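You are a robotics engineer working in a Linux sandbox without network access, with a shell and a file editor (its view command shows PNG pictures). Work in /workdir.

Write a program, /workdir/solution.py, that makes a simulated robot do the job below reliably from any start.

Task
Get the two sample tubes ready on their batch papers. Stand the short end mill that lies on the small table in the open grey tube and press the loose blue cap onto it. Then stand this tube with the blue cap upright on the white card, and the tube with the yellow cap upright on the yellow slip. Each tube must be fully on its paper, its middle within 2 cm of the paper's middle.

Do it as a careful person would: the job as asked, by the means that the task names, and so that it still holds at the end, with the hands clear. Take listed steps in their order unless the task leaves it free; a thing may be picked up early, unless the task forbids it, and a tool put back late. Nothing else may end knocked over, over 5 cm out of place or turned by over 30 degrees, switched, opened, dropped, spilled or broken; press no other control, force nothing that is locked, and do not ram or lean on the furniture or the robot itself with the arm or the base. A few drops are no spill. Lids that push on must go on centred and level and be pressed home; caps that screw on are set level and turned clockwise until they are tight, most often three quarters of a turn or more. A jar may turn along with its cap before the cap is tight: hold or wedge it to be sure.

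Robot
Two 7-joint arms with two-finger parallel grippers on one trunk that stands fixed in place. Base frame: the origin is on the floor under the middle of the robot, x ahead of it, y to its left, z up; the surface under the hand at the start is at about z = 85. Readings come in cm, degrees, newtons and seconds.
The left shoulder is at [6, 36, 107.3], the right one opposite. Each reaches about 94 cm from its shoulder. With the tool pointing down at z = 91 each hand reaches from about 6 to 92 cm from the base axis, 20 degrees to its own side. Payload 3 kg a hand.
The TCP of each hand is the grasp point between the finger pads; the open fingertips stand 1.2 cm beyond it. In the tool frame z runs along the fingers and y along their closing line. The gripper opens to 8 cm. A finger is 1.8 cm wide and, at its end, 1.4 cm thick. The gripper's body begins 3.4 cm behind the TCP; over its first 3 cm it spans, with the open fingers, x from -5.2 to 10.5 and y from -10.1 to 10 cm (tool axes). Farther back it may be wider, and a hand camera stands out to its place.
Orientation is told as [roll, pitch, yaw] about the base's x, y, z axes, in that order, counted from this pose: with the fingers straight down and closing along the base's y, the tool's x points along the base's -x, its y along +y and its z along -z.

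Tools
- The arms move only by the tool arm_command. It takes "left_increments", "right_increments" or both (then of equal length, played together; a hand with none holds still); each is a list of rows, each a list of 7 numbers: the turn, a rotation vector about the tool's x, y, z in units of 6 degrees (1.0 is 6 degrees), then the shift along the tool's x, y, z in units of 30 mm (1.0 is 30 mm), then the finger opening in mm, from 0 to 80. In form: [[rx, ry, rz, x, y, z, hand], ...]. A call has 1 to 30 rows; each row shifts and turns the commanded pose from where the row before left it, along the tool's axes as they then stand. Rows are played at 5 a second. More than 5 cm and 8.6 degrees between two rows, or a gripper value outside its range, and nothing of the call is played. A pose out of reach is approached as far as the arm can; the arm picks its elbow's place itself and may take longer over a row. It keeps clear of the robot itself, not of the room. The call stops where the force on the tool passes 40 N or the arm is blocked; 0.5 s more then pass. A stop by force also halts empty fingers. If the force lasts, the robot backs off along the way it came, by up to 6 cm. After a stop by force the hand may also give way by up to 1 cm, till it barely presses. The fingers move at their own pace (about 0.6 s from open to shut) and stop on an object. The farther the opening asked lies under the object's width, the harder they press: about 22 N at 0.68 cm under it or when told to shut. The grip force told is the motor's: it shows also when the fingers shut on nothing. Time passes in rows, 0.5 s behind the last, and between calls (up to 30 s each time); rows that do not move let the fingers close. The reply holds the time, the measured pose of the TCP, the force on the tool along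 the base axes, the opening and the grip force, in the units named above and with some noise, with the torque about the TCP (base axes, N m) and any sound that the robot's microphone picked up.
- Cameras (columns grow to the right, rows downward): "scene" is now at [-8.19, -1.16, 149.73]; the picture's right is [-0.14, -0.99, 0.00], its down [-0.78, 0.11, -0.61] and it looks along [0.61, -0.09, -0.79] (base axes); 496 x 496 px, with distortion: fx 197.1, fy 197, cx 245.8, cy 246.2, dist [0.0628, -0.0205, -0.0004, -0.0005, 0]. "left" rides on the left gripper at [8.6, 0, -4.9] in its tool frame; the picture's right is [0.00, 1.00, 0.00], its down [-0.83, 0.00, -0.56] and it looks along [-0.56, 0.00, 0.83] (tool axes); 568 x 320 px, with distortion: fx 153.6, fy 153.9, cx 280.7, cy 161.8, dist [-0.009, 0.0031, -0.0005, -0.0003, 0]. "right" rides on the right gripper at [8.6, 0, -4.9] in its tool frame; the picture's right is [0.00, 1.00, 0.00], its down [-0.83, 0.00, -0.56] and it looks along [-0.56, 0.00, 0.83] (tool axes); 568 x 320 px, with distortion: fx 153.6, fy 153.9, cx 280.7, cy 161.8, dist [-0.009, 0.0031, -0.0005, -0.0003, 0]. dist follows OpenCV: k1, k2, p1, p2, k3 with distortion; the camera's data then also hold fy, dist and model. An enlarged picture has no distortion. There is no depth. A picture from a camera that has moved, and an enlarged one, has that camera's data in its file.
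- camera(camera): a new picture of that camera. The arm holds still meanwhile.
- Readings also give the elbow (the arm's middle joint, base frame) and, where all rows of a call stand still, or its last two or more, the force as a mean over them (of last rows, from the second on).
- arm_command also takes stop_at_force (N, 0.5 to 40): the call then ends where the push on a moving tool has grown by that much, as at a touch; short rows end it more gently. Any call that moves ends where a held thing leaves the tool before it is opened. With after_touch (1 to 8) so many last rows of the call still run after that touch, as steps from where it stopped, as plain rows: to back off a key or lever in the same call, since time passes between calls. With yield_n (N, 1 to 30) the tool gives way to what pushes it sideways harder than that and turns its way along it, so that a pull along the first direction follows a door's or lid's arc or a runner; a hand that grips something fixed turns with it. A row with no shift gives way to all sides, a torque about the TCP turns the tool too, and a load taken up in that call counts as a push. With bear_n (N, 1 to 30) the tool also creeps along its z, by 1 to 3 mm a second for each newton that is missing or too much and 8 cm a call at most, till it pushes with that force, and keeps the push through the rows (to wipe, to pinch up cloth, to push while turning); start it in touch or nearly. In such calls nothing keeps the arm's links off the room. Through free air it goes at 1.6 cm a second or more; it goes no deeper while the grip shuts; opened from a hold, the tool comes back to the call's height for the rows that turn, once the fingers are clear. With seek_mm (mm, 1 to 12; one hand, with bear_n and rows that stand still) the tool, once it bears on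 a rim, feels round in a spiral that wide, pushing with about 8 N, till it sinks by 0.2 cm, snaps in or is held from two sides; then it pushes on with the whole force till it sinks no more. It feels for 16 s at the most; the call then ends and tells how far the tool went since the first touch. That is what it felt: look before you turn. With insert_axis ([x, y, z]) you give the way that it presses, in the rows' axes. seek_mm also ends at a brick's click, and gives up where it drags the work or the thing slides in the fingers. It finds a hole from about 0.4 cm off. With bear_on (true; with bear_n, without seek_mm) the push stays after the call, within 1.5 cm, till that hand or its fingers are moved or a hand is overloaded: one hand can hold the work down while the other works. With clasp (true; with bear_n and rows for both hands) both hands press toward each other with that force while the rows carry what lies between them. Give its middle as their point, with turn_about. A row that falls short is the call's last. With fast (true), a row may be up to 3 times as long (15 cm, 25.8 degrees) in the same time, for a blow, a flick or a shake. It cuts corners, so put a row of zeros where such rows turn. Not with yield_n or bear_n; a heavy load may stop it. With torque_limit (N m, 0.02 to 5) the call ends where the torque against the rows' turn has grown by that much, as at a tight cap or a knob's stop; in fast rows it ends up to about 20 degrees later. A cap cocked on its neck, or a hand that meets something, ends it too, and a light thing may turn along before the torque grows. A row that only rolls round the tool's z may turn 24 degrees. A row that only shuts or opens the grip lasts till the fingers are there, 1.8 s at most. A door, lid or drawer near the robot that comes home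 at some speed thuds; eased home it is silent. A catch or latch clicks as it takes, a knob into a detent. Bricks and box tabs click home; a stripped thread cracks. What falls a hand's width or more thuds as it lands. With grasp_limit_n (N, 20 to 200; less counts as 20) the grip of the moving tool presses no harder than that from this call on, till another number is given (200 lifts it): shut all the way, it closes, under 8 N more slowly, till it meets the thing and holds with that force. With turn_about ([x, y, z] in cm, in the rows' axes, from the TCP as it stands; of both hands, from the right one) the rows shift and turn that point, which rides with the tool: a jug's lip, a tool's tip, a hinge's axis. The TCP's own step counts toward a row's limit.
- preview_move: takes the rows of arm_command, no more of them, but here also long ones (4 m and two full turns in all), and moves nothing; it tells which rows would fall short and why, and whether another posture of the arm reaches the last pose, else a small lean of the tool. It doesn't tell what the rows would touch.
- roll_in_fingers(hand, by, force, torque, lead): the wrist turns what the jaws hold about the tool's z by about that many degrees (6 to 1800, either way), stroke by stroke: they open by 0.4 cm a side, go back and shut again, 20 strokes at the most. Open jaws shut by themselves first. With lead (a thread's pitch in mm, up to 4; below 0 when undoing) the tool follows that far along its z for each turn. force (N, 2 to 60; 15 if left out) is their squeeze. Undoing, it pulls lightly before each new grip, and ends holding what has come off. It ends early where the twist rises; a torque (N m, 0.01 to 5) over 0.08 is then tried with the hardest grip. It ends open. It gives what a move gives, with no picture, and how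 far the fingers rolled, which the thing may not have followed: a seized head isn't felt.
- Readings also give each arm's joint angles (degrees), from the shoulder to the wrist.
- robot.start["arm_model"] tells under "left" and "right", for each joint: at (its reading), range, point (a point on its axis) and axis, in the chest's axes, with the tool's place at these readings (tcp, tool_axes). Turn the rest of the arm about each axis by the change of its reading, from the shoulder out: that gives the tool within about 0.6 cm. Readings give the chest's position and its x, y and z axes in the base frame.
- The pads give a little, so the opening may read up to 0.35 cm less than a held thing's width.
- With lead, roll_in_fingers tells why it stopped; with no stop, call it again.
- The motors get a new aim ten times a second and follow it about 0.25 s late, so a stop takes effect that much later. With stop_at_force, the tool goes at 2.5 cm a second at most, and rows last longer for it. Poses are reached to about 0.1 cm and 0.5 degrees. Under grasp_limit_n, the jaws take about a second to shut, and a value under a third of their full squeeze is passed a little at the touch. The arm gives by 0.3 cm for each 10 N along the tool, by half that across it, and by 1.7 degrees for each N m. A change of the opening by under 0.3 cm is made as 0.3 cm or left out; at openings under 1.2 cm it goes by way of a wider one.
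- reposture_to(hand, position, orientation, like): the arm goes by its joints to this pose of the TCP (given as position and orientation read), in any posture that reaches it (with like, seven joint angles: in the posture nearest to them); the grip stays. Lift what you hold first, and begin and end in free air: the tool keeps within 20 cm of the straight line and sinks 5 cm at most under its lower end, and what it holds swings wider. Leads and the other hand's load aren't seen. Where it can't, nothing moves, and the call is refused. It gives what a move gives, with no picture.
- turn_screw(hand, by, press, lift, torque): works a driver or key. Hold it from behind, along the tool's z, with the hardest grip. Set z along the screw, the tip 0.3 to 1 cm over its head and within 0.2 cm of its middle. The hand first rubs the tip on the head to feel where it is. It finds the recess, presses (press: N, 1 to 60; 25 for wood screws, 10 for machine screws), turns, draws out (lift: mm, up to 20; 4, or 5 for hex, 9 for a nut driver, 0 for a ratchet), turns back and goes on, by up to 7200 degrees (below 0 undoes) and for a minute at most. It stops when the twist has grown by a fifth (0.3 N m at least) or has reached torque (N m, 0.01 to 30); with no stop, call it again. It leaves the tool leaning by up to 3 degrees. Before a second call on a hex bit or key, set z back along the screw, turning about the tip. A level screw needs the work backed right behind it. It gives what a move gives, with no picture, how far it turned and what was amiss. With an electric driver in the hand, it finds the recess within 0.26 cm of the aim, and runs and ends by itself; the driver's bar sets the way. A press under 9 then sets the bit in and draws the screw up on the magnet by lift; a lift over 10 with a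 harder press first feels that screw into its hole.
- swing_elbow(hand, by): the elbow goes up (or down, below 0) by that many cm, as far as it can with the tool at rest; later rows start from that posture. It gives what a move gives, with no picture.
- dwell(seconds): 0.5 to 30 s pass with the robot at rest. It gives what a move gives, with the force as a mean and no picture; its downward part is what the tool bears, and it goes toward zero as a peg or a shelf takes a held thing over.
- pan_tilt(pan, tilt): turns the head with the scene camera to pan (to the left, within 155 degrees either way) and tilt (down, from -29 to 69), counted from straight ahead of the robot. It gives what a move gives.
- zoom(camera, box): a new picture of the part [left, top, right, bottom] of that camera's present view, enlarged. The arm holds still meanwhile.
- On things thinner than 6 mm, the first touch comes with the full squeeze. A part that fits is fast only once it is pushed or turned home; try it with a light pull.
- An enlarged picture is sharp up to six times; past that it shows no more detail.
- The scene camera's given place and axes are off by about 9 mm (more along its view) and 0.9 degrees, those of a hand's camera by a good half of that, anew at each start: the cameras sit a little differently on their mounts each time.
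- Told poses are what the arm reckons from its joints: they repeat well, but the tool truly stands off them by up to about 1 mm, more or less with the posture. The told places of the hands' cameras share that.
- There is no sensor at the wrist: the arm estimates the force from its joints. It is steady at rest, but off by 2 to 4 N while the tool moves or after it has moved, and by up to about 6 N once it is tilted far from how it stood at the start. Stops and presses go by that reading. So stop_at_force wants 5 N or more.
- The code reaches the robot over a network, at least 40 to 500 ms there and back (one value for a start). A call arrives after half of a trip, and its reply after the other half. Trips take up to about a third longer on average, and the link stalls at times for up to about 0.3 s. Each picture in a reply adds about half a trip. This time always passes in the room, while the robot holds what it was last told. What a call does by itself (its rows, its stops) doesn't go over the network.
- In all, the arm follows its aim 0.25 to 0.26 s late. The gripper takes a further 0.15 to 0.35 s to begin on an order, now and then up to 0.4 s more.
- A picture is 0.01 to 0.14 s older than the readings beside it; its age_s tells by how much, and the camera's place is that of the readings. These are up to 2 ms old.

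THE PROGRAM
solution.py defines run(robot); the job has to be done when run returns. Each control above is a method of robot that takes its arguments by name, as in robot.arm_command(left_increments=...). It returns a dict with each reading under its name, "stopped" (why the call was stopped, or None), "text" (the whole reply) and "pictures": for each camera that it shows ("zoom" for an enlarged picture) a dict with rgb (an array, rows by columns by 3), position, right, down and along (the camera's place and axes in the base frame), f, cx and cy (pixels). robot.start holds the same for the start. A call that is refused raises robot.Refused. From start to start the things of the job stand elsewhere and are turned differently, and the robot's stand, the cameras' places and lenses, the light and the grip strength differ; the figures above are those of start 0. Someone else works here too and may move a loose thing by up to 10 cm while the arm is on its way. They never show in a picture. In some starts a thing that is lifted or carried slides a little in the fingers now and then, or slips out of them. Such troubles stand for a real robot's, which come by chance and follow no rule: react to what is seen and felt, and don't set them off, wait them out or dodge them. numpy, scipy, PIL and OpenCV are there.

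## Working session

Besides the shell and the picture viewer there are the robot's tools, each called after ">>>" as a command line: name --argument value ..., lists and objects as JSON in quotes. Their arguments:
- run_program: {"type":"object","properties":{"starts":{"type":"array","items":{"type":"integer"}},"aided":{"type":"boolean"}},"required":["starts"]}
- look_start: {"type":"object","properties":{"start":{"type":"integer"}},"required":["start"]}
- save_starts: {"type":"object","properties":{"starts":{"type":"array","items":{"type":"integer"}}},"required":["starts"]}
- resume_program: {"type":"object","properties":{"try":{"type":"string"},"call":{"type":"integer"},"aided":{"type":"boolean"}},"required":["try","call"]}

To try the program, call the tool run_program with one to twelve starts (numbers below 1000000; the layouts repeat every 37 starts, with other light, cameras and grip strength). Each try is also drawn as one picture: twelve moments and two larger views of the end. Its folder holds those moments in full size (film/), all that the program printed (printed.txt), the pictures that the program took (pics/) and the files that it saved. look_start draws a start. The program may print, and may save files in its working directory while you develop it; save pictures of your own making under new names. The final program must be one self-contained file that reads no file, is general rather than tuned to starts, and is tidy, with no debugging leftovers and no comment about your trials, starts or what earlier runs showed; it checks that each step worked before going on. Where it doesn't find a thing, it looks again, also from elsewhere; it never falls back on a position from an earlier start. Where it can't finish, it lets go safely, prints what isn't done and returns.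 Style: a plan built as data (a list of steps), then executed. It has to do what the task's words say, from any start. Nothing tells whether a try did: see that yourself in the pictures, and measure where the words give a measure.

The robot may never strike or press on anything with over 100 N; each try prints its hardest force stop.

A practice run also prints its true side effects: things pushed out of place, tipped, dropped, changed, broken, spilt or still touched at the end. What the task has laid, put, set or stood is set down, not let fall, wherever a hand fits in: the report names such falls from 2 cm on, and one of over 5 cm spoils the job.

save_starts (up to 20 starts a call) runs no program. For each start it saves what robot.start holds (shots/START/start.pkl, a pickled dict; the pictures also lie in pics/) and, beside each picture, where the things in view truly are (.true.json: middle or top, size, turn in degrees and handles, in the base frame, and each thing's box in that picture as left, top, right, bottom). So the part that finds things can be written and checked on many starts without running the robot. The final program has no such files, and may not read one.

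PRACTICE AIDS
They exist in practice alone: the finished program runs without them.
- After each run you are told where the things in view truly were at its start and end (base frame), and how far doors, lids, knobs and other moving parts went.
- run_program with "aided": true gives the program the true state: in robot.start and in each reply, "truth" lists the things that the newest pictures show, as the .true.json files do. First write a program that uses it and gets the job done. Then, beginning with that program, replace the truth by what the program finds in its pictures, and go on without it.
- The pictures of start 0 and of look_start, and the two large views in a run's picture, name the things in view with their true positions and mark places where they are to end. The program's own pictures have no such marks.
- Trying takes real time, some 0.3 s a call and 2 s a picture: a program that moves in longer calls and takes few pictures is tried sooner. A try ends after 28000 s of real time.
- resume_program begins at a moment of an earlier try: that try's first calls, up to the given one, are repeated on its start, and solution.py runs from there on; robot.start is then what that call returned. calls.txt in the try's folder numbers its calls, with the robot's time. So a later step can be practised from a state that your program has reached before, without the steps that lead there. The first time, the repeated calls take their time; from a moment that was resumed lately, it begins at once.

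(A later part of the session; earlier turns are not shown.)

```bash
cd /workdir && grep -n -E "find_seat|TWO|hold:cap|setback|seat" runs/028_start165/log.txt | cut -c1-260 | head -80; cat dev/hooks.py | head -120
```

```text
169:[164  243.2] TWO cap err [-0.02 -0.05  0.  ] tilt 0
185:[179  271.0] TWO tube err [-0.03 -0.07  0.  ] tilt 0
186:[180  271.0] FIT hold:cap sup 0.95 moved [ 0.07 -0.01 -0.15  0.    1.26] err [ 0.09 -0.01 -0.03] tilt 0 seen 1
187:[181  273.6]    close_tube/put_cap_on/find_seat r [ 51.1  -12.03  96.64] [-0.  0. 60.] F [-0.5, 0.7, -0.7] w 3.14 43.0 e-32  cap[ 51.1 -12.   96. ]t0
188:[182  275.0]    close_tube/put_cap_on/find_seat r [ 51.08 -11.97  96.18] [ 0. -0. 60.] F [0.1, 1.1, -0.2] w 3.14 43.0 e-32  cap[ 51.1 -12.   95.5]t0
189:[183  277.2]    close_tube/put_cap_on/find_seat r [ 51.11 -12.03  95.76] [ 0. -0. 60.] F [-0.7, 1.1, 0.5] w 3.14 43.3 e-32 ["stopped in row 8 (right hand): the force on the tool changed by as much as was asked; the commanded pose now lies on the row's lin"
190:[184  278.4]    close_tube/put_cap_on/find_seat r [ 51.09 -11.96  96.66] [-0.  0. 60.] F [-1.0, 0.9, -2.6] w 3.14 42.9 e-32  cap[ 51.1 -12.   96. ]t1
191:[185  279.8]    close_tube/put_cap_on/find_seat r [ 51.12 -11.96  96.19] [-0.  0. 60.] F [-1.0, 1.6, -1.6] w 3.14 42.9 e-32  cap[ 51.1 -12.   95.5]t0
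192:[186  281.8]    close_tube/put_cap_on/find_seat r [ 51.12 -11.96  95.74] [ 0.  0. 60.] F [-0.5, 0.6, -0.6] w 3.14 42.7 e-31 ["stopped in row 6 (right hand): the force on the tool changed by as much as was asked; the commanded pose now lies on the row's lin
193:[187  282.9]    close_tube/put_cap_on/find_seat r [ 50.98 -12.11  96.66] [-0. -0. 60.] F [0.2, -0.1, -2.0] w 3.14 43.2 e-32  cap[ 50.9 -12.1  96. ]t0
194:[188  284.3]    close_tube/put_cap_on/find_seat r [ 50.95 -12.13  96.14] [-0.  0. 60.] F [0.5, 0.0, -1.2] w 3.14 42.9 e-32  cap[ 50.9 -12.1  95.5]t0
195:[189  286.4]    close_tube/put_cap_on/find_seat r [ 51.01 -12.07  95.76] [-0.  0. 60.] F [0.6, 0.6, 0.0] w 3.14 42.5 e-32 ["stopped in row 7 (right hand): the force on the tool changed by as much as was asked; the commanded pose now lies on the row's lin"]
196:[190  287.6]    close_tube/put_cap_on/find_seat r [ 50.99 -11.99  96.63] [-0.  0. 60.] F [0.1, 0.7, -0.9] w 3.14 43.4 e-32  cap[ 51. -12.  96.]t0
197:[191  288.9]    close_tube/put_cap_on/find_seat r [ 51.   -11.98  96.13] [-0.  0. 60.] F [-0.3, 0.7, -0.6] w 3.14 42.5 e-32  cap[ 51.  -12.   95.5]t0
198:[192  291.1]    close_tube/put_cap_on/find_seat r [ 51.04 -11.99  95.7 ] [-0.  0. 60.] F [0.4, 1.3, 0.0] w 3.14 42.6 e-31 ["stopped in row 7 (right hand): the force on the tool changed by as much as was asked; the commanded pose now lies on the row's lin"]
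199:[193  292.2]    close_tube/put_cap_on/find_seat r [ 51.17 -12.08  96.66] [ 0.  0. 60.] F [0.3, 1.8, -0.7] w 3.14 42.9 e-32  cap[ 51.1 -12.1  96. ]t1
200:[194  293.6]    close_tube/put_cap_on/find_seat r [ 51.18 -11.98  96.21] [-0.  0. 60.] F [0.4, 0.3, -0.8] w 3.14 42.9 e-32  cap[ 51.2 -12.   95.5]t0
201:[195  295.7]    close_tube/put_cap_on/find_seat r [ 51.11 -12.    95.76] [-0.  0. 60.] F [0.9, 0.5, 0.1] w 3.14 43.2 e-31 ["stopped in row 7 (right hand): the force on the tool changed by as much as was asked; the commanded pose now lies on the row's lin"]
202:[196  296.9]    close_tube/put_cap_on/find_seat r [ 50.97 -12.09  96.59] [ 0.  0. 60.] F [-0.7, -0.2, -1.5] w 3.14 43.0 e-32  cap[ 51.  -12.1  95.9]t0
203:[197  298.2]    close_tube/put_cap_on/find_seat r [ 51.03 -12.06  96.21] [ 0.  0. 60.] F [-0.9, 0.7, -1.5] w 3.14 43.0 e-32  cap[ 51.  -12.1  95.6]t0
204:[198  300.4]    close_tube/put_cap_on/find_seat r [ 51.04 -12.03  95.68] [-0. -0. 60.] F [-1.6, 0.8, -0.3] w 3.14 43.2 e-32 ["stopped in row 7 (right hand): the force on the tool changed by as much as was asked; the commanded pose now lies on the row's lin
205:[199  301.6]    close_tube/put_cap_on/find_seat r [ 51.   -12.16  96.67] [-0. -0. 60.] F [0.2, -0.6, -1.2] w 3.14 42.8 e-32  cap[ 51.  -12.1  96. ]t0
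206:[200  302.9]    close_tube/put_cap_on/find_seat r [ 51.07 -12.13  96.24] [ 0.  0. 60.] F [-0.2, -0.2, -0.6] w 3.14 42.5 e-32  cap[ 51.1 -12.1  95.6]t0
207:[201  305.1]    close_tube/put_cap_on/find_seat r [ 51.11 -12.09  95.75] [ 0.  0. 60.] F [0.2, 0.7, 0.3] w 3.14 42.9 e-31 ["stopped in row 7 (right hand): the force on the tool changed by as much as was asked; the commanded pose now lies on the row's lin"]
208:[202  306.2]    close_tube/put_cap_on/find_seat r [ 51.08 -11.87  96.62] [-0. -0. 60.] F [-0.6, 0.1, -0.9] w 3.14 42.6 e-32  cap[ 51.1 -11.9  96. ]t0
209:[203  307.6]    close_tube/put_cap_on/find_seat r [ 51.08 -11.86  96.14] [-0. -0. 60.] F [-0.5, 0.6, -1.0] w 3.14 42.9 e-32  cap[ 51.1 -11.9  95.5]t0
210:[204  310.0]    close_tube/put_cap_on/find_seat r [ 51.05 -11.85  95.74] [-0. -0. 60.] F [-0.6, 0.4, -0.8] w 3.14 43.1 e-31 ["stopped in row 8 (right hand): the force on the tool changed by as much as was asked; the commanded pose now lies on the row's lin
211:[205  311.1]    close_tube/put_cap_on/find_seat r [ 51.22 -11.98  96.61] [ 0.  0. 60.] F [-0.1, 1.1, -1.6] w 3.14 42.5 e-32  cap[ 51.2 -12.   96. ]t0
212:[206  312.5]    close_tube/put_cap_on/find_seat r [ 51.22 -11.98  96.19] [ 0.  0. 60.] F [-0.8, 1.3, -1.1] w 3.14 43.0 e-31  cap[ 51.2 -12.   95.5]t0
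213:[207  314.7]    close_tube/put_cap_on/find_seat r [ 51.2  -11.96  95.77] [-0. -0. 60.] F [-0.5, 0.7, -0.6] w 3.14 42.8 e-31 ["stopped in row 7 (right hand): the force on the tool changed by as much as was asked; the commanded pose now lies on the row's lin
214:[208  315.8]    close_tube/put_cap_on/find_seat r [ 50.88 -12.15  96.6 ] [ 0.  0. 60.] F [-0.5, 0.6, -1.5] w 3.14 42.7 e-32  cap[ 50.9 -12.1  96. ]t0
215:[209  317.2]    close_tube/put_cap_on/find_seat r [ 50.9  -12.13  96.15] [ 0.  0. 60.] F [-0.4, 1.1, -0.5] w 3.14 42.8 e-32  cap[ 50.9 -12.1  95.5]t0
216:[210  319.4]    close_tube/put_cap_on/find_seat r [ 51.01 -12.06  95.73] [-0. -0. 60.] F [-1.1, 1.6, 0.6] w 3.14 43.1 e-32 ["stopped in row 7 (right hand): the force on the tool changed by as much as was asked; the commanded pose now lies on the row's lin"
217:[211  320.6]    close_tube/put_cap_on/find_seat r [ 51.   -12.23  96.62] [ 0.  0. 60.] F [-0.5, 1.4, -2.2] w 3.14 43.4 e-32  cap[ 51.  -12.2  96. ]t0
218:[212  321.9]    close_tube/put_cap_on/find_seat r [ 50.98 -12.24  96.14] [ 0.  0. 60.] F [-0.8, 1.0, -0.8] w 3.14 43.1 e-32  cap[ 51.  -12.2  95.5]t0
219:[213  324.2]    close_tube/put_cap_on/find_seat r [ 51.1  -12.18  95.74] [ 0.  0. 60.] F [-0.5, 1.1, 0.8] w 3.14 42.8 e-32 ["stopped in row 8 (right hand): the force on the tool changed by as much as was asked; the commanded pose now lies on the row's lin"
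220:[214  325.4]    close_tube/put_cap_on/find_seat r [ 51.12 -11.91  96.68] [-0.  0. 60.] F [-1.5, 1.1, -0.7] w 3.14 42.7 e-32  cap[ 51.1 -11.9  96. ]t0
221:[215  326.7]    close_tube/put_cap_on/find_seat r [ 51.11 -11.88  96.16] [-0.  0. 60.] F [-1.6, 0.8, -0.4] w 3.14 42.9 e-31  cap[ 51.1 -11.9  95.5]t0
222:[216  328.9]    close_tube/put_cap_on/find_seat r [ 51.13 -11.88  95.75] [-0.  0. 60.] F [-0.4, 1.1, 0.6] w 3.14 42.5 e-31 ["stopped in row 7 (right hand): the force on the tool changed by as much as was asked; the commanded pose now lies on the row's lin"
223:[217  330.0]    close_tube/put_cap_on/find_seat r [ 51.01 -12.18  96.64] [ 0. -0. 60.] F [0.1, 1.3, -0.8] w 3.14 42.7 e-32  cap[ 51.  -12.2  96. ]t0
224:[218  331.4]    close_tube/put_cap_on/find_seat r [ 50.99 -12.19  96.13] [ 0. -0. 60.] F [-0.7, 1.1, -0.7] w 3.14 42.9 e-32  cap[ 51.  -12.2  95.5]t0
225:[219  333.6]    close_tube/put_cap_on/find_seat r [ 51.03 -12.15  95.77] [ 0.  0. 60.] F [-0.1, 1.3, 0.1] w 3.14 43.0 e-32 ["stopped in row 7 (right hand): the force on the tool changed by as much as was asked; the commanded pose now lies on the row's lin"
226:[220  334.8]    close_tube/put_cap_on/find_seat r [ 50.88 -12.04  96.59] [ 0. -0. 60.] F [0.8, -0.2, -0.9] w 3.14 42.8 e-32  cap[ 50.9 -12.   95.9]t0
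227:[221  336.1]    close_tube/put_cap_on/find_seat r [ 50.88 -11.95  96.19] [ 0. -0. 60.] F [1.1, 0.6, -0.1] w 3.14 42.9 e-32  cap[ 50.9 -12.   95.5]t0
228:[222  338.5]    close_tube/put_cap_on/find_seat r [ 51.01 -11.94  95.75] [ 0. -0. 60.] F [-0.7, -0.1, 0.3] w 3.14 42.4 e-32 ["stopped in row 8 (right hand): the force on the tool changed by as much as was asked; the commanded pose now lies on the row's lin
229:[223  339.6]    close_tube/put_cap_on/find_seat r [ 51.09 -12.1   96.63] [ 0. -0. 60.] F [-1.0, 0.2, -1.7] w 3.14 42.6 e-32  cap[ 51.1 -12.1  96. ]t0
230:[224  341.0]    close_tube/put_cap_on/find_seat r [ 51.13 -12.23  96.18] [ 0. -0. 60.] F [-0.5, 0.4, -0.9] w 3.14 43.1 e-32  cap[ 51.1 -12.2  95.5]t0
231:[225  343.2]    close_tube/put_cap_on/find_seat r [ 51.17 -12.08  95.74] [ 0. -0. 60.] F [-1.0, 0.4, 0.3] w 3.14 43.3 e-31 ["stopped in row 7 (right hand): the force on the tool changed by as much as was asked; the commanded pose now lies on the row's lin"
232:[226  344.3]    close_tube/put_cap_on/find_seat r [ 51.01 -11.9   96.64] [-0.  0. 60.] F [-0.3, -0.7, -1.2] w 3.14 43.2 e-32  cap[ 51.  -11.9  96. ]t1
233:[227  345.7]    close_tube/put_cap_on/find_seat r [ 50.93 -11.89  96.21] [ 0. -0. 60.] F [-0.7, -0.4, -0.2] w 3.14 42.8 e-32  cap[ 50.9 -11.9  95.5]t0
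234:[228  347.9]    close_tube/put_cap_on/find_seat r [ 51.06 -11.85  95.73] [ 0. -0. 60.] F [-1.3, -0.2, 1.1] w 3.14 42.6 e-31 ["stopped in row 7 (right hand): the force on the tool changed by as much as was asked; the commanded pose now lies on the row's lin
235:[229  349.0]    close_tube/put_cap_on/find_seat r [ 51.14 -12.08  96.69] [ 0.  0. 60.] F [0.7, 0.5, -0.6] w 3.14 42.8 e-32  cap[ 51.1 -12.1  96. ]t0
236:[230  350.4]    close_tube/put_cap_on/find_seat r [ 51.21 -12.07  96.14] [ 0. -0. 60.] F [1.4, -0.7, 0.6] w 3.14 42.4 e-32  cap[ 51.2 -12.1  95.5]t0
237:[231  352.3]    close_tube/put_cap_on/find_seat r [ 51.2  -12.02  95.74] [ 0.  0. 60.] F [0.4, 1.0, 1.6] w 3.14 42.8 e-31 ["stopped in row 6 (right hand): the force on the tool changed by as much as was asked; the commanded pose now lies on the row's lin"]
238:[232  353.5]    close_tube/put_cap_on/find_seat r [ 50.94 -12.07  96.62] [ 0.  0. 60.] F [-1.1, 1.6, -0.5] w 3.14 43.2 e-32  cap[ 50.9 -12.1  96. ]t1
239:[233  354.8]    close_tube/put_cap_on/find_seat r [ 50.91 -12.06  96.16] [-0.  0. 60.] F [-0.5, 0.8, 0.7] w 3.14 42.7 e-32  cap[ 50.9 -12.1  95.5]t1
240:[234  357.2]    close_tube/put_cap_on/find_seat r [ 50.91 -12.03  95.75] [-0.  0. 60.] F [-0.5, 1.0, 0.9] w 3.14 43.2 e-32 ["stopped in row 8 (right hand): the force on the tool changed by as much as was asked; the commanded pose now lies on the row's lin"
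241:[235  358.3]    close_tube/put_cap_on/find_seat r [ 51.08 -12.15  96.64] [-0.  0. 60.] F [-0.1, 1.4, -0.7] w 3.14 43.0 e-32  cap[ 51.1 -12.1  96. ]t0
242:[236  359.7]    close_tube/put_cap_on/find_seat r [ 51.14 -12.24  96.17] [ 0. -0. 60.] F [-0.7, 0.6, -0.2] w 3.14 42.9 e-32  cap[ 51.1 -12.2  95.5]t0
243:[237  361.9]    close_tube/put_cap_on/find_seat r [ 51.2  -12.17  95.74] [ 0. -0. 60.] F [-0.2, 0.7, 0.0] w 3.14 43.6 e-32 ["stopped in row 8 (right hand): the force on the tool changed by as much as was asked; the commanded pose now lies on the row's lin"
244:[238  363.3]    close_tube/put_cap_on/find_seat r [ 51.04 -11.78  96.61] [ 0.  0. 60.] F [-0.8, 0.4, -0.9] w 3.14 42.3 e-32  cap[ 51.  -11.8  96. ]t1
245:[239  364.6]    close_tube/put_cap_on/find_seat r [ 51.12 -11.79  96.17] [-0.  0. 60.] F [-1.3, 0.4, 0.0] w 3.14 42.9 e-32  cap[ 51.1 -11.8  95.5]t0
246:[240  366.8]    close_tube/put_cap_on/find_seat r [ 51.13 -11.79  95.73] [-0.  0. 60.] F [0.0, 0.7, 1.4] w 3.14 43.1 e-31 ["stopped in row 7 (right hand): the force on the tool changed by as much as was asked; the commanded pose now lies on the row's lin"]
247:[241  367.9]    close_tube/put_cap_on/find_seat r [ 51.19 -11.94  96.65] [ 0.  0. 60.] F [-0.1, -0.4, 0.3] w 3.14 42.9 e-32  cap[ 51.2 -11.9  96. ]t0
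248:[242  369.3]    close_tube/put_cap_on/find_seat r [ 51.26 -11.92  96.2 ] [ 0. -0. 60.] F [-0.2, -0.2, 1.0] w 3.14 43.5 e-32  cap[ 51.2 -11.9  95.6]t0
249:[243  371.4]    close_tube/put_cap_on/find_seat r [ 51.28 -11.89  95.75] [ 0. -0. 60.] F [0.1, 0.1, 1.5] w 3.14 42.6 e-31 ["stopped in row 7 (right hand): the force on the tool changed by as much as was asked; the commanded pose now lies on the row's lin"]
250:[244  372.8]    close_tube/put_cap_on/find_seat r [ 50.87 -12.15  96.61] [ 0.  0. 60.] F [-0.1, -0.1, -0.2] w 3.14 43.3 e-32  cap[ 50.9 -12.2  96. ]t1
251:[245  374.1]    close_tube/put_cap_on/find_seat r [ 50.9  -12.17  96.19] [-0.  0. 60.] F [-1.0, -0.9, -0.3] w 3.14 43.6 e-32  cap[ 50.9 -12.2  95.5]t0
252:[246  376.5]    close_tube/put_cap_on/find_seat r [ 50.92 -12.19  95.75] [ 0. -0. 60.] F [-1.1, -0.8, 0.8] w 3.14 42.7 e-32 ["stopped in row 8 (right hand): the force on the tool changed by as much as was asked; the commanded pose now lies on the row's lin
253:[247  377.6]    close_tube/put_cap_on/find_seat r [ 50.96 -12.32  96.64] [-0.  0. 60.] F [-0.1, 0.7, -0.9] w 3.14 42.7 e-32  cap[ 50.9 -12.3  96. ]t1
254:[248  379.0]    close_tube/put_cap_on/find_seat r [ 50.94 -12.26  96.16] [-0.  0. 60.] F [-0.4, 1.3, 0.8] w 3.14 43.1 e-32  cap[ 50.9 -12.3  95.5]t1
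255:[249  381.3]    close_tube/put_cap_on/find_seat r [ 51.1  -12.21  95.75] [ 0. -0. 60.] F [-1.9, 1.3, 0.3] w 3.14 43.1 e-32 ["stopped in row 8 (right hand): the force on the tool changed by as much as was asked; the commanded pose now lies on the row's lin"
256:[250  382.6]    close_tube/put_cap_on/find_seat r [ 50.96 -11.82  96.62] [-0.  0. 60.] F [-1.0, 0.7, -1.6] w 3.14 43.3 e-32  cap[ 50.9 -11.8  96. ]t1
257:[251  384.0]    close_tube/put_cap_on/find_seat r [ 50.96 -11.82  96.14] [-0.  0. 60.] F [-0.3, 1.2, -1.2] w 3.14 42.8 e-31  cap[ 51.  -11.8  95.5]t1
258:[252  386.2]    close_tube/put_cap_on/find_seat r [ 51.   -11.81  95.76] [ 0. -0. 60.] F [0.1, 0.6, 0.3] w 3.14 42.8 e-32 ["stopped in row 7 (right hand): the force on the tool changed by as much as was asked; the commanded pose now lies on the row's lin"]
259:[253  387.3]    close_tube/put_cap_on/find_seat r [ 51.24 -11.98  96.61] [-0.  0. 60.] F [0.8, 0.8, -1.4] w 3.14 43.5 e-32  cap[ 51.2 -12.   96. ]t1
260:[254  388.7]    close_tube/put_cap_on/find_seat r [ 51.28 -11.97  96.16] [ 0. -0. 60.] F [-0.2, 1.2, -1.5] w 3.14 42.7 e-32  cap[ 51.3 -12.   95.5]t0
261:[255  390.9]    close_tube/put_cap_on/find_seat r [ 51.28 -11.96  95.75] [ 0. -0. 60.] F [-0.8, 0.7, -1.0] w 3.14 42.7 e-31 ["stopped in row 7 (right hand): the force on the tool changed by as much as was asked; the commanded pose now lies on the row's lin
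262:[256  392.2]    close_tube/put_cap_on/find_seat r [ 50.82 -12.16  96.64] [-0.  0. 60.] F [-0.4, 1.2, -0.9] w 3.14 43.3 e-32  cap[ 50.8 -12.2  96. ]t1
263:[257  393.6]    close_tube/put_cap_on/find_seat r [ 50.84 -12.11  96.14] [-0.  0. 60.] F [-0.5, 1.3, 0.0] w 3.14 43.0 e-32  cap[ 50.8 -12.1  95.5]t1


# ================= development hooks
import pickle as _pickle, sys as _sys, traceback as _tb, time as _time
np.set_printoptions(precision=2, suppress=True, linewidth=220)
_LOG = open('log.txt', 'w')
_DATA = []
_STATE = {'truth': {}, 'n': 0, 't': 0}
def _log(*a):
    print(f"[{_STATE['n']:3d} {_STATE['t']:6.1f}]", *a, file=_LOG, flush=True)
def _note_truth(reply):
    items = reply.get('truth') or []
    T = _STATE['truth']
    caps = [t for t in items if t['name'] == 'tube cap']
    tubes = [t for t in items if t['name'] == 'short tool tube']
    for t in items:
        k = {'short sample mill': 'mill', 'batch card': 'card', 'spent batch slip': 'slip', 'rubber stamp': 'stamp', 'ink pad': 'pad', 'sample cup': 'cup', 'tube': 'floor'}.get(t['name'])
        if k: T[k] = t
    if 'cap' not in T and len(caps) == 2 and len(tubes) == 2:
        caps.sort(key=lambda t: t['centre'][2]); T['cap'], T['ycap'] = caps
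        tubes.sort(key=lambda t: apart(t['centre'], T['ycap']['centre'])); T['yellow'], T['tube'] = tubes
    elif 'cap' in T:
        for t in tubes:
            k = 'tube' if any(i['name'] == 'tube' for i in items) and np.linalg.norm(np.subtract(t['centre'], T['floor']['top'])) < 4.5 else 'yellow'
            if k == 'yellow' and not any(i['name'] == 'tube' for i in items) and len(tubes) == 1 and apart(t['centre'], T['tube']['centre']) < apart(t['centre'], T['yellow']['centre']): k = 'tube'
            T[k] = t
        for t in caps:
            T['ycap' if np.linalg.norm(np.subtract(t['centre'], T['yellow']['centre'])) < 4.6 else 'cap'] = t
def _true(name):
    t = _STATE['truth'].get(name)
    return None if t is None else (np.array(t['centre']), t.get('yaw'), t.get('tilt'))
_SEEN = {}
def _moved():
    out = []
    for k in ('mill', 'tube', 'cap', 'yellow', 'card', 'slip', 'stamp', 'cup', 'pad'):
        t = _true(k)
        if t is None: continue
        if k in _SEEN and (np.linalg.norm(t[0] - _SEEN[k][0]) > 0.12 or t[2] != _SEEN[k][2]):
            out.append(f'{k}{t[0]}t{t[2]}'); _SEEN[k] = t
        _SEEN.setdefault(k, t)
    return ' '.join(out)
class _Spy:
    def __init__(self, robot):
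        self._r = robot; self.start = dict(robot.start); self.Refused = robot.Refused
        if 'left' not in (self.start.get('pictures') or {}):
            self.start['pictures'] = {h: robot.camera(camera=h)['pictures'][h] for h in SIDE}
    def __getattr__(self, name):
        def call(**kw):
            reply = getattr(self._r, name)(**kw)
            _STATE['n'] += 1; _STATE['t'] = reply.get('t', _STATE['t']); _note_truth(reply)
            if name == 'arm_command':
                _STATE['last'] = {k: v for k, v in reply.items() if k not in ('pictures', 'truth', 'text')}
                extra = [l[:130] for l in reply['text'].split('\n') if not l.startswith(('left_', 'right_', 't:', 'chest', 'head')) and 'joints allow' not in l]
                for h in SIDE:
                    if h + '_increments' in kw:
                        _log('  ', _where(), h[0], np.array(reply[h + '_position']), np.round(reply[h + '_orientation']), 'F', reply[h + '_contact_force'], 'w', reply[h + '_width'], reply[h + '_grip_force'], 'e%.0f' % reply[h + '_elbow'][1], extra or '', _moved())
            if name == 'swing_elbow': _log('SWING', kw['hand'], reply[kw['hand'] + '_elbow'], reply[kw['hand'] + '_position'], reply['stopped'] or '')
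            if name == 'preview_move' and 'short' in reply['text']: _log('PREVIEW', reply['text'][:200])
            if name == 'zoom':
                p = dict(reply['pictures']['zoom']); p['rgb'] = cv2.imencode('.png', p['rgb'])[1]
                _DATA.append(dict(n=_STATE['n'], name=_where(), camera=kw['camera'], pic=p, truth={k: _true(k) for k in _STATE['truth'] if k != 'floor'},
                                  state=_STATE['last']))
            return reply
        return call
def _where():
    f = _sys._getframe(); out = []
    while f:
        if isinstance(f.f_locals.get('self'), Job) and f.f_code.co_name not in ('view', '<listcomp>', '<genexpr>', 'bring', 'wrapper'):
            out.append(f.f_code.co_name + (':' + f.f_locals['name'] if isinstance(f.f_locals.get('name'), str) and not out else ''))
        f = f.f_back
    return '/'.join(reversed(out))
_run = run
def run(robot):
    _note_truth(robot.start)
    try:
        _run(_Spy(robot))
    except Exception:
        _log(_tb.format_exc()); _print(_tb.format_exc()[-300:])
    finally:
        _pickle.dump(_DATA, open('data.pkl', 'wb'))
_print = print
def print(*a, **k):
    if 'file' not in k: _log('PRINT', *a); a = [str(x)[:110] for x in a]
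    _print(*a, **k)
```

```bash
cd /workdir && sed -n 150,190p runs/028_start165/log.txt | cut -c1-330; echo ......; sed -n 318,380p runs/028_start165/log.txt | cut -c1-300 | sed 's/"stopped in row.*lin/STOP/'
```

```text
[145  220.0]    survey/table_views l [ 50.38  10.22 114.23] [  0.   0. -56.] F [-1.3, 0.1, 0.3] w 7.97 0.1 e36  
[145  220.0]    survey/table_views r [ 50.02 -38.04 117.01] [ 0.  0. 90.] F [-1.6, 0.7, -0.2] w 7.99 0.0 e-41  
[146  221.8]    survey/table_views l [ 50.    17.98 117.04] [ -0.  -0. -90.] F [-1.2, 1.4, -1.1] w 7.97 0.0 e41  
[146  221.8]    survey/table_views r [ 50.   -38.   116.99] [ 0.  0. 90.] F [-0.8, -0.2, -1.0] w 7.99 0.0 e-41  
[147  223.4] SWING left [6.3, 37.52, 139.9] [50.01, 17.94, 117.05] 
[148  224.6]    survey/table_views l [ 50.01  17.95 117.06] [ -0.  -0. -90.] F [0.3, 0.7, -1.9] w 7.97 0.0 e38  
[148  224.6]    survey/table_views r [ 50.03 -37.98 116.99] [ 0.  0. 90.] F [-0.7, -0.8, -1.8] w 7.99 0.1 e-41  
[152  224.6] SURVEY mill table[ 50. -10.   0.]0.48 card[ 68.1 -33.9  90. ]0.88 slip[66.  10.1 90.1]0.95 pad[ 33. -32.   0.]0.77 stamp[ 50.2 -37.    0. ]0.62 cup[30.  -9.8  0. ]0.74 yellow[48.1 15.   0. ]0.56 tube[ 51.2 -11.9   0. ]0.68 cap[ 54.2 -23.9   0. ]0.86 mill[ 48.  -33.2 160. ]0.23
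[153  230.3]    close_tube/choose l [ 46.93  23.27 117.97] [ -0.   0. -62.] F [0.4, 0.2, 0.1] w 7.97 0.0 e39  
[154  232.1]    close_tube/choose l [ 43.    29.78 119.17] [  0.   0. -28.] F [-0.4, 0.8, -1.0] w 7.97 0.0 e39  
[155  233.8]    close_tube/choose l [ 40.03  35.02 120.11] [-0. -0. -0.] F [-0.8, 0.4, -0.6] w 7.97 0.1 e38  
[156  234.8]    close_tube/choose l [ 40.04  35.01 120.11] [-0. -0. -0.] F [-0.8, 0.7, -0.4] w 7.97 0.1 e38  
[158  236.8]    close_tube/put_cap_on/take/examine_from_two_sides:cap r [ 51.86 -31.76 108.98] [-0. -0. 63.] F [-0.7, -0.9, -1.8] w 7.99 0.1 e-38  
[159  238.5]    close_tube/put_cap_on/take/examine_from_two_sides:cap r [ 54.19 -23.91  98.9 ] [ 0.  0. 30.] F [-0.4, 0.2, 0.7] w 7.99 0.0 e-34  
[160  239.7]    close_tube/put_cap_on/take/examine_from_two_sides:cap r [ 54.21 -23.93  98.9 ] [ 0.  0. 30.] F [-0.1, -0.2, 0.3] w 7.99 0.0 e-34  
[161  239.7] FIT examine:cap sup 1.00 moved [-0.15 -0.02  0.    0.    0.  ] err [0.05 0.03 0.  ] tilt 0
[162  241.8]    close_tube/put_cap_on/take/examine_from_two_sides:cap r [ 54.21 -23.96  98.9 ] [  0.   0. 102.] F [-0.3, -0.2, -0.6] w 7.99 0.1 e-34  
[163  243.2]    close_tube/put_cap_on/take/examine_from_two_sides:cap r [ 54.21 -23.96  98.91] [  0.   0. 120.] F [0.0, -0.1, -1.5] w 7.99 0.1 e-34  
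[164  243.2] FIT examine:cap sup 1.00 moved [-0.    0.03  0.    0.    0.  ] err [0.05 0.06 0.  ] tilt 0
[164  243.2] TWO cap err [-0.02 -0.05  0.  ] tilt 0
[165  244.8]    close_tube/put_cap_on/take:cap r [ 54.03 -23.97  98.92] [  0.   0. 120.] F [0.3, 0.7, -0.8] w 5.0 0.1 e-35  
[166  250.5]    close_tube/put_cap_on/take:cap r [ 54.   -23.94  87.37] [  0.   0. 120.] F [-0.7, -0.7, -0.3] w 5.0 0.0 e-32  
[167  251.8]    close_tube/put_cap_on/take/just_over_table r [ 54.   -23.93  86.71] [  0.   0. 120.] F [0.2, -0.6, -0.5] w 5.0 0.0 e-32  
[168  254.6]    close_tube/put_cap_on/take/just_over_table r [ 54.02 -23.98  86.27] [  0.  -0. 120.] F [-1.0, 0.3, -1.6] w 5.0 0.1 e-31 ["stopped in row 10 (right hand): the force on the tool changed by as much as was asked; the commanded pose now lies on the row's li"] 
[169  255.7]    close_tube/put_cap_on/take:cap r [ 54.05 -23.98  86.36] [  0.  -0. 120.] F [-0.9, 0.1, -2.0] w 5.0 0.0 e-31  
[170  257.8]    close_tube/put_cap_on/take:cap r [ 54.05 -23.98  86.34] [  0.  -0. 120.] F [-0.9, 0.1, -2.1] w 3.14 42.7 e-31  
[171  259.5]    close_tube/put_cap_on/take:cap r [ 54.01 -24.    87.63] [  0.  -0. 120.] F [-1.2, -0.1, -1.4] w 3.14 43.2 e-32  cap[ 54. -24.  87.]t0
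[172  262.7]    close_tube/put_cap_on r [ 51.72 -14.52  99.09] [-0.  0. 74.] F [-0.2, 0.4, -0.1] w 3.14 42.9 e-33  cap[ 51.7 -14.5  98.4]t0
[173  264.1]    close_tube/put_cap_on r [ 51.09 -11.78  98.98] [-0.  0. 60.] F [0.3, 1.6, -1.9] w 3.14 43.0 e-32  cap[ 51.1 -11.8  98.3]t0
[174  265.9]    close_tube/put_cap_on/examine_from_two_sides:tube r [ 51.2  -11.86  99.1 ] [  0.  -0. -12.] F [-1.1, 0.8, 0.2] w 3.14 43.6 e-32  cap[ 51.2 -11.9  98.4]t0
[175  267.3]    close_tube/put_cap_on/examine_from_two_sides:tube r [ 51.16 -11.87  99.11] [  0.   0. -30.] F [-1.0, 2.2, 0.6] w 3.14 43.5 e-32  
[176  267.3] FIT examine:tube sup 0.78 moved [-0.13 -0.16  0.    0.    0.  ] err [ 0.04 -0.02  0.  ] tilt 0
[177  269.4]    close_tube/put_cap_on/examine_from_two_sides:tube r [ 51.12 -11.85  99.08] [-0.  0. 42.] F [-0.6, 0.5, -1.3] w 3.14 42.6 e-32  
[178  271.0]    close_tube/put_cap_on/examine_from_two_sides:tube r [ 51.11 -11.83  99.09] [-0.  0. 60.] F [-0.2, 1.0, 0.0] w 3.14 42.8 e-32  cap[ 51.1 -11.8  98.4]t0
[179  271.0] FIT examine:tube sup 0.93 moved [ 0.04 -0.03  0.    0.    0.  ] err [ 0.08 -0.05  0.  ] tilt 0
[179  271.0] TWO tube err [-0.03 -0.07  0.  ] tilt 0
[180  271.0] FIT hold:cap sup 0.95 moved [ 0.07 -0.01 -0.15  0.    1.26] err [ 0.09 -0.01 -0.03] tilt 0 seen 1
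[181  273.6]    close_tube/put_cap_on/find_seat r [ 51.1  -12.03  96.64] [-0.  0. 60.] F [-0.5, 0.7, -0.7] w 3.14 43.0 e-32  cap[ 51.1 -12.   96. ]t0
[182  275.0]    close_tube/put_cap_on/find_seat r [ 51.08 -11.97  96.18] [ 0. -0. 60.] F [0.1, 1.1, -0.2] w 3.14 43.0 e-32  cap[ 51.1 -12.   95.5]t0
[183  277.2]    close_tube/put_cap_on/find_seat r [ 51.11 -12.03  95.76] [ 0. -0. 60.] F [-0.7, 1.1, 0.5] w 3.14 43.3 e-32 ["stopped in row 8 (right hand): the force on the tool changed by as much as was asked; the commanded pose now lies on the row's lin"] cap[ 51.1 -12.   95.1]t0
[184  278.4]    close_tube/put_cap_on/find_seat r [ 51.09 -11.96  96.66] [-0.  0. 60.] F [-1.0, 0.9, -2.6] w 3.14 42.9 e-32  cap[ 51.1 -12.   96. ]t1
......
[312  477.8]    close_tube/put_cap_on/find_seat r [ 50.89 -12.25  95.92] [ 0.  0. 60.] F [-0.4, 1.8, 0.8] w 3.12 41.7 e-32 [STOP"] cap[ 50.9 -12.2  95.1]t0
[313  478.9]    close_tube/put_cap_on/find_seat r [ 50.97 -12.4   96.62] [ 0.  0. 60.] F [-0.3, 0.6, -1.2] w 3.12 42.5 e-32  cap[ 51.  -12.4  95.8]t0
[314  480.3]    close_tube/put_cap_on/find_seat r [ 50.96 -12.39  96.14] [ 0.  0. 60.] F [-0.3, 1.0, -0.2] w 3.12 42.4 e-32  cap[ 50.9 -12.4  95.3]t1
[315  482.3]    close_tube/put_cap_on/find_seat r [ 51.03 -12.36  95.93] [-0.  0. 60.] F [-0.7, 1.2, -0.8] w 3.12 42.4 e-32 [STOP"] cap[ 51.  -12.3  95.1]t0
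[315  482.3] PRINT setback: the cap did not go over the rim
[316  485.4]    stand_back/put_back r [ 53.91 -23.96  96.76] [ -0.   0. 120.] F [-1.1, 1.2, 0.0] w 3.12 41.8 e-34  cap[ 53.9 -24.   95.9]t1
[317  487.4]    stand_back/put_back r [ 54.01 -24.    87.56] [ -0.   0. 120.] F [-1.8, -0.2, -0.6] w 3.12 41.7 e-32  cap[ 54.  -24.   86.7]t1
[318  489.4]    stand_back/put_back r [ 53.98 -23.99  86.54] [ -0.   0. 120.] F [-2.1, -0.8, 0.3] w 3.12 42.1 e-32 [STOP"] cap[ 54.  -24.   85.7]t0
[319  490.8]    stand_back/put_back/let_go r [ 53.99 -23.99  86.54] [ -0.   0. 120.] F [-2.0, -0.7, 0.3] w 5.03 0.1 e-32  
[320  493.1]    stand_back/withdraw r [ 54.01 -24.02  98.92] [ -0.   0. 120.] F [-0.9, 1.5, -0.7] w 5.03 0.0 e-34  
[321  494.9]    survey/table_views l [ 39.99  25.63 118.66] [ -0.   0. -27.] F [-0.6, 0.1, -0.2] w 7.97 0.0 e40  
[321  494.9]    survey/table_views r [ 47.79 -28.46 106.97] [-0. -0. 94.] F [-0.2, 0.0, -0.6] w 7.99 0.0 e-37  
[322  496.6]    survey/table_views l [ 40.    13.92 117.09] [  0.   0. -60.] F [-2.1, 1.5, 0.2] w 7.97 0.1 e39  
[322  496.6]    survey/table_views r [ 39.98 -34.06 117.03] [-0.  0. 60.] F [0.0, 0.3, -0.5] w 7.99 0.0 e-37  
[323  497.8]    survey/table_views l [ 39.98  14.   117.1 ] [  0.   0. -60.] F [-1.4, 1.4, -0.1] w 7.97 0.1 e39  
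[323  497.8]    survey/table_views r [ 40.03 -34.02 117.02] [-0.  0. 60.] F [-0.1, 0.2, -0.9] w 7.99 0.1 e-37  
[327  497.8] SURVEY mill table[ 49.8 -10.    0. ]0.39 card[ 68.1 -33.9  89.9]0.77 slip[66.  10.1 90. ]0.95 pad[ 33.2 -32.    0. ]0.78 stamp[ 50.  -36.8   0. ]0.57 cup[ 30.2 -10.    0. ]0.75 yellow[48.2 15.   0. ]0.61 tube[ 51.3 -11.9   0. ]0.67 cap[ 54.2 -23.9   0. ]0.86 mill[ 50.5 -41.2 120. ]0.20
[328  503.7]    close_tube/choose l [ 39.95  23.31 118.34] [ -0.  -0. -33.] F [-2.1, -0.8, -1.0] w 7.97 0.1 e40  
[329  505.4]    close_tube/choose l [ 39.94  35.03 120.01] [-0.  0. -0.] F [-1.3, 0.6, 0.6] w 7.97 0.1 e38  
[330  506.6]    close_tube/choose l [ 39.99  34.98 120.02] [-0.  0. -0.] F [-0.9, 0.5, 0.5] w 7.97 0.1 e38  
[332  508.6]    close_tube/put_cap_on/take/examine_from_two_sides:cap r [ 48.11 -28.26 106.65] [ 0.  0. 43.] F [0.2, 0.6, 0.9] w 7.99 0.0 e-35  
[333  510.4]    close_tube/put_cap_on/take/examine_from_two_sides:cap r [ 54.24 -23.88  98.84] [ 0.  0. 30.] F [0.8, 1.2, -0.6] w 7.99 0.1 e-34  
[334  510.4] FIT examine:cap sup 0.99 moved [-0.18 -0.01  0.    0.    0.  ] err [0.05 0.04 0.  ] tilt 0
[335  512.5]    close_tube/put_cap_on/take/examine_from_two_sides:cap r [ 54.24 -23.91  98.88] [  0.  -0. 102.] F [-1.0, 0.1, -1.2] w 7.99 0.2 e-34  
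[336  513.9]    close_tube/put_cap_on/take/examine_from_two_sides:cap r [ 54.25 -23.97  98.89] [  0.  -0. 120.] F [-0.2, 0.1, -0.7] w 7.99 0.1 e-34  
[337  513.9] FIT examine:cap sup 1.00 moved [-0. -0.  0.  0.  0.] err [0.04 0.04 0.  ] tilt 0
[337  513.9] TWO cap err [-0.01 -0.06  0.  ] tilt 0
[338  515.9]    close_tube/put_cap_on/take:cap r [ 54.04 -23.96  98.89] [  0.  -0. 120.] F [0.4, 1.1, -0.7] w 5.0 0.0 e-34  
[339  521.7]    close_tube/put_cap_on/take:cap r [ 54.08 -23.97  87.39] [  0.   0. 120.] F [-1.1, 0.9, 0.4] w 5.0 0.1 e-34  
[340  523.0]    close_tube/put_cap_on/take/just_over_table r [ 54.08 -23.97  86.67] [  0.   0. 120.] F [-0.2, 1.4, -0.9] w 5.0 0.0 e-34  
[341  525.9]    close_tube/put_cap_on/take/just_over_table r [ 54.02 -23.99  86.27] [ -0.  -0. 120.] F [-0.8, 0.6, -0.2] w 5.0 0.0 e-34 ["stopped in row 10 (right hand): the force on the tool changed by as much as was asked; the commanded pose now lies on the row's li"] 
[342  527.0]    close_tube/put_cap_on/take:cap r [ 54.02 -23.99  86.27] [  0.   0. 120.] F [-0.9, 0.4, -0.9] w 5.0 0.1 e-34  
[343  529.1]    close_tube/put_cap_on/take:cap r [ 54.05 -23.99  86.34] [  0.   0. 120.] F [-0.6, 0.0, -0.6] w 3.14 43.0 e-33  
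[344  530.8]    close_tube/put_cap_on/take:cap r [ 54.03 -23.98  87.68] [  0.   0. 120.] F [-1.2, -0.1, -1.1] w 3.14 42.5 e-34  cap[ 54.  -24.   87.1]t0
[345  534.0]    close_tube/put_cap_on r [ 51.96 -14.55  99.1 ] [ 0.  0. 74.] F [-1.2, 0.2, -1.3] w 3.14 43.8 e-33  cap[ 51.9 -14.6  98.5]t0
[346  535.5]    close_tube/put_cap_on r [ 51.36 -11.91  99.13] [-0.  0. 60.] F [-0.5, -0.1, -0.1] w 3.14 43.0 e-32  cap[ 51.4 -11.9  98.5]t0
[347  537.3]    close_tube/put_cap_on/examine_from_two_sides:tube r [ 51.4  -11.92  99.13] [  0.   0. -12.] F [0.2, 0.6, 0.5] w 3.14 43.2 e-32  
[348  538.7]    close_tube/put_cap_on/examine_from_two_sides:tube r [ 51.4  -11.94  99.11] [  0.   0. -30.] F [0.3, -1.4, 0.1] w 3.14 42.8 e-32  
[349  538.7] FIT examine:tube sup 0.75 moved [-0.11 -0.11  0.    0.    0.  ] err [ 0.01 -0.03  0.  ] tilt 0
[350  540.9]    close_tube/put_cap_on/examine_from_two_sides:tube r [ 51.33 -11.88  99.05] [ 0.  0. 42.] F [-0.4, 0.5, -0.9] w 3.14 42.8 e-32  
[351  542.2]    close_tube/put_cap_on/examine_from_two_sides:tube r [ 51.33 -11.88  99.03] [ 0.  0. 60.] F [-0.3, 0.5, -0.3] w 3.14 42.7 e-32  cap[ 51.3 -11.9  98.4]t0
[352  542.2] FIT examine:tube sup 0.93 moved [ 0.01 -0.02  0.    0.    0.  ] err [ 0.02 -0.05  0.  ] tilt 0
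[352  542.2] TWO tube err [ 0.02 -0.04  0.  ] tilt 0
[353  542.2] FIT hold:cap sup 0.91 moved [ 0.04 -0.03 -0.03  0.    1.14] err [0.09 0.01 0.03] tilt 0 seen 1
[354  544.9]    close_tube/put_cap_on/find_seat r [ 51.24 -12.05  96.7 ] [ 0.  0. 60.] F [-0.4, 1.5, -0.5] w 3.14 42.8 e-32  cap[ 51.2 -12.   96.1]t0
[355  546.3]    close_tube/put_cap_on/find_seat r [ 51.25 -12.04  96.2 ] [ 0.  0. 60.] F [-1.4, 0.8, 0.3] w 3.14 43.4 e-32  cap[ 51.2 -12.   95.6]t0
[356  549.2]    close_tube/put_cap_on/find_seat r [ 51.2  -12.03  95.05] [-0. -0. 60.] F [-0.7, 0.8, -0.4] w 3.14 43.5 e-32  cap[ 51.2 -12.   94.4]t0
[357  551.0]    close_tube/put_cap_on/press r [ 51.29 -12.01  94.71] [ 0.  0. 60.] F [-2.5, -0.3, 6.2] w 3.14 43.1 e-32  mill[ 51.3 -11.9  89.8]t1 cap[ 51.3 -12.   94.1]t0
[358  552.3]    close_tube/put_cap_on/press r [ 51.28 -11.99  94.7 ] [-0. -0. 60.] F [-2.3, 0.5, 9.2] w 3.14 43.6 e-32  mill[ 51.3 -11.9  89.8]t0
[359  553.5]    close_tube/put_cap_on/press r [ 51.31 -12.    94.69] [-0. -0. 60.] F [-2.7, 1.0, 13.0] w 3.14 43.4 e-32  
[360  554.8]    close_tube/put_cap_on/press r [ 51.33 -12.03  94.59] [ 0. -0. 60.] F [-4.1, 1.0, 16.5] w 3.14 43.0 e-32 ['heard: snap'] mill[ 51.4 -11.9  89.8]t1
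[361  556.8]    close_tube/put_cap_on/press r [ 51.22 -12.04  94.6 ] [ 0.  0. 60.] F [-1.6, 1.4, -0.2] w 3.14 43.0 e-32  mill[ 51.3 -12.   89.8]t0 cap[ 51.2 -12.   94. ]t0
[362  558.4]    close_tube/put_cap_on/let_go r [ 51.22 -12.04  94.6 ] [ 0.  0. 60.] F [-1.6, 1.4, -0.5] w 5.03 0.1 e-32  
[363  559.9]    close_tube/put_cap_on/withdraw r [ 51.2  -12.09  98.9 ] [ 0. -0. 60.] F [0.3, 1.3, 0.1] w 5.03 0.0 e-32  
[364  561.6]    survey/table_views l [ 43.    29.72 119.04] [ -0.   0. -28.] F [1.0, 1.1, -1.6] w 7.97 0.1 e39  
[364  561.6]    survey/table_views r [ 50.45 -25.12 107.96] [ 0. -0. 75.] F [-0.3, 0.9, -1.3] w 7.99 0.1 e-35  
[365  563.4]    survey/table_views l [ 46.65  23.19 117.97] [ -0.   0. -63.] F [-1.6, 0.9, -1.8] w 7.97 0.1 e39  
[365  563.4]    survey/table_views r [ 49.63 -38.05 116.95] [-0.  0. 90.] F [-0.1, 1.0, -2.0] w 7.99 0.1 e-37  
[366  565.1]    survey/table_views l [ 49.7   17.92 116.98] [  0.   0. -90.] F [-1.5, 0.7, -0.1] w 7.97 0.2 e37  
[366  565.1]    survey/table_views r [ 49.67 -38.06 116.93] [-0.  0. 90.] F [0.2, 0.2, -1.3] w 7.99 0.1 e-37  
[367  566.1]    survey/table_views l [ 49.69  17.94 117.  ] [  0.   0. -90.] F [-1.6, 0.8, -0.1] w 7.97 0.0 e37  
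[367  566.1]    survey/table_views r [ 49.68 -38.05 116.92] [-0.  0. 90.] F [0.2, 0.2, -1.3] w 7.99 0.1 e-37  
[371  566.1] SURVEY cap table[ 50. -10.   0.]0.48 card[ 68.1 -33.9  90. ]0.87 slip[66.  10.1 90.1]0.95 pad[ 33. -32.   0.]0.78 stamp[ 50.2 -37.    0. ]0.64 cup[30.  -9.8  0. ]0.73 yellow[48.1 15.   0. ]0.57 tube[ 51.5 -11.9   0. ]0.68 cap[ 60.5 -13.8   0. ]0.17 mill[ 48.  -33.2 160. ]0.23
```

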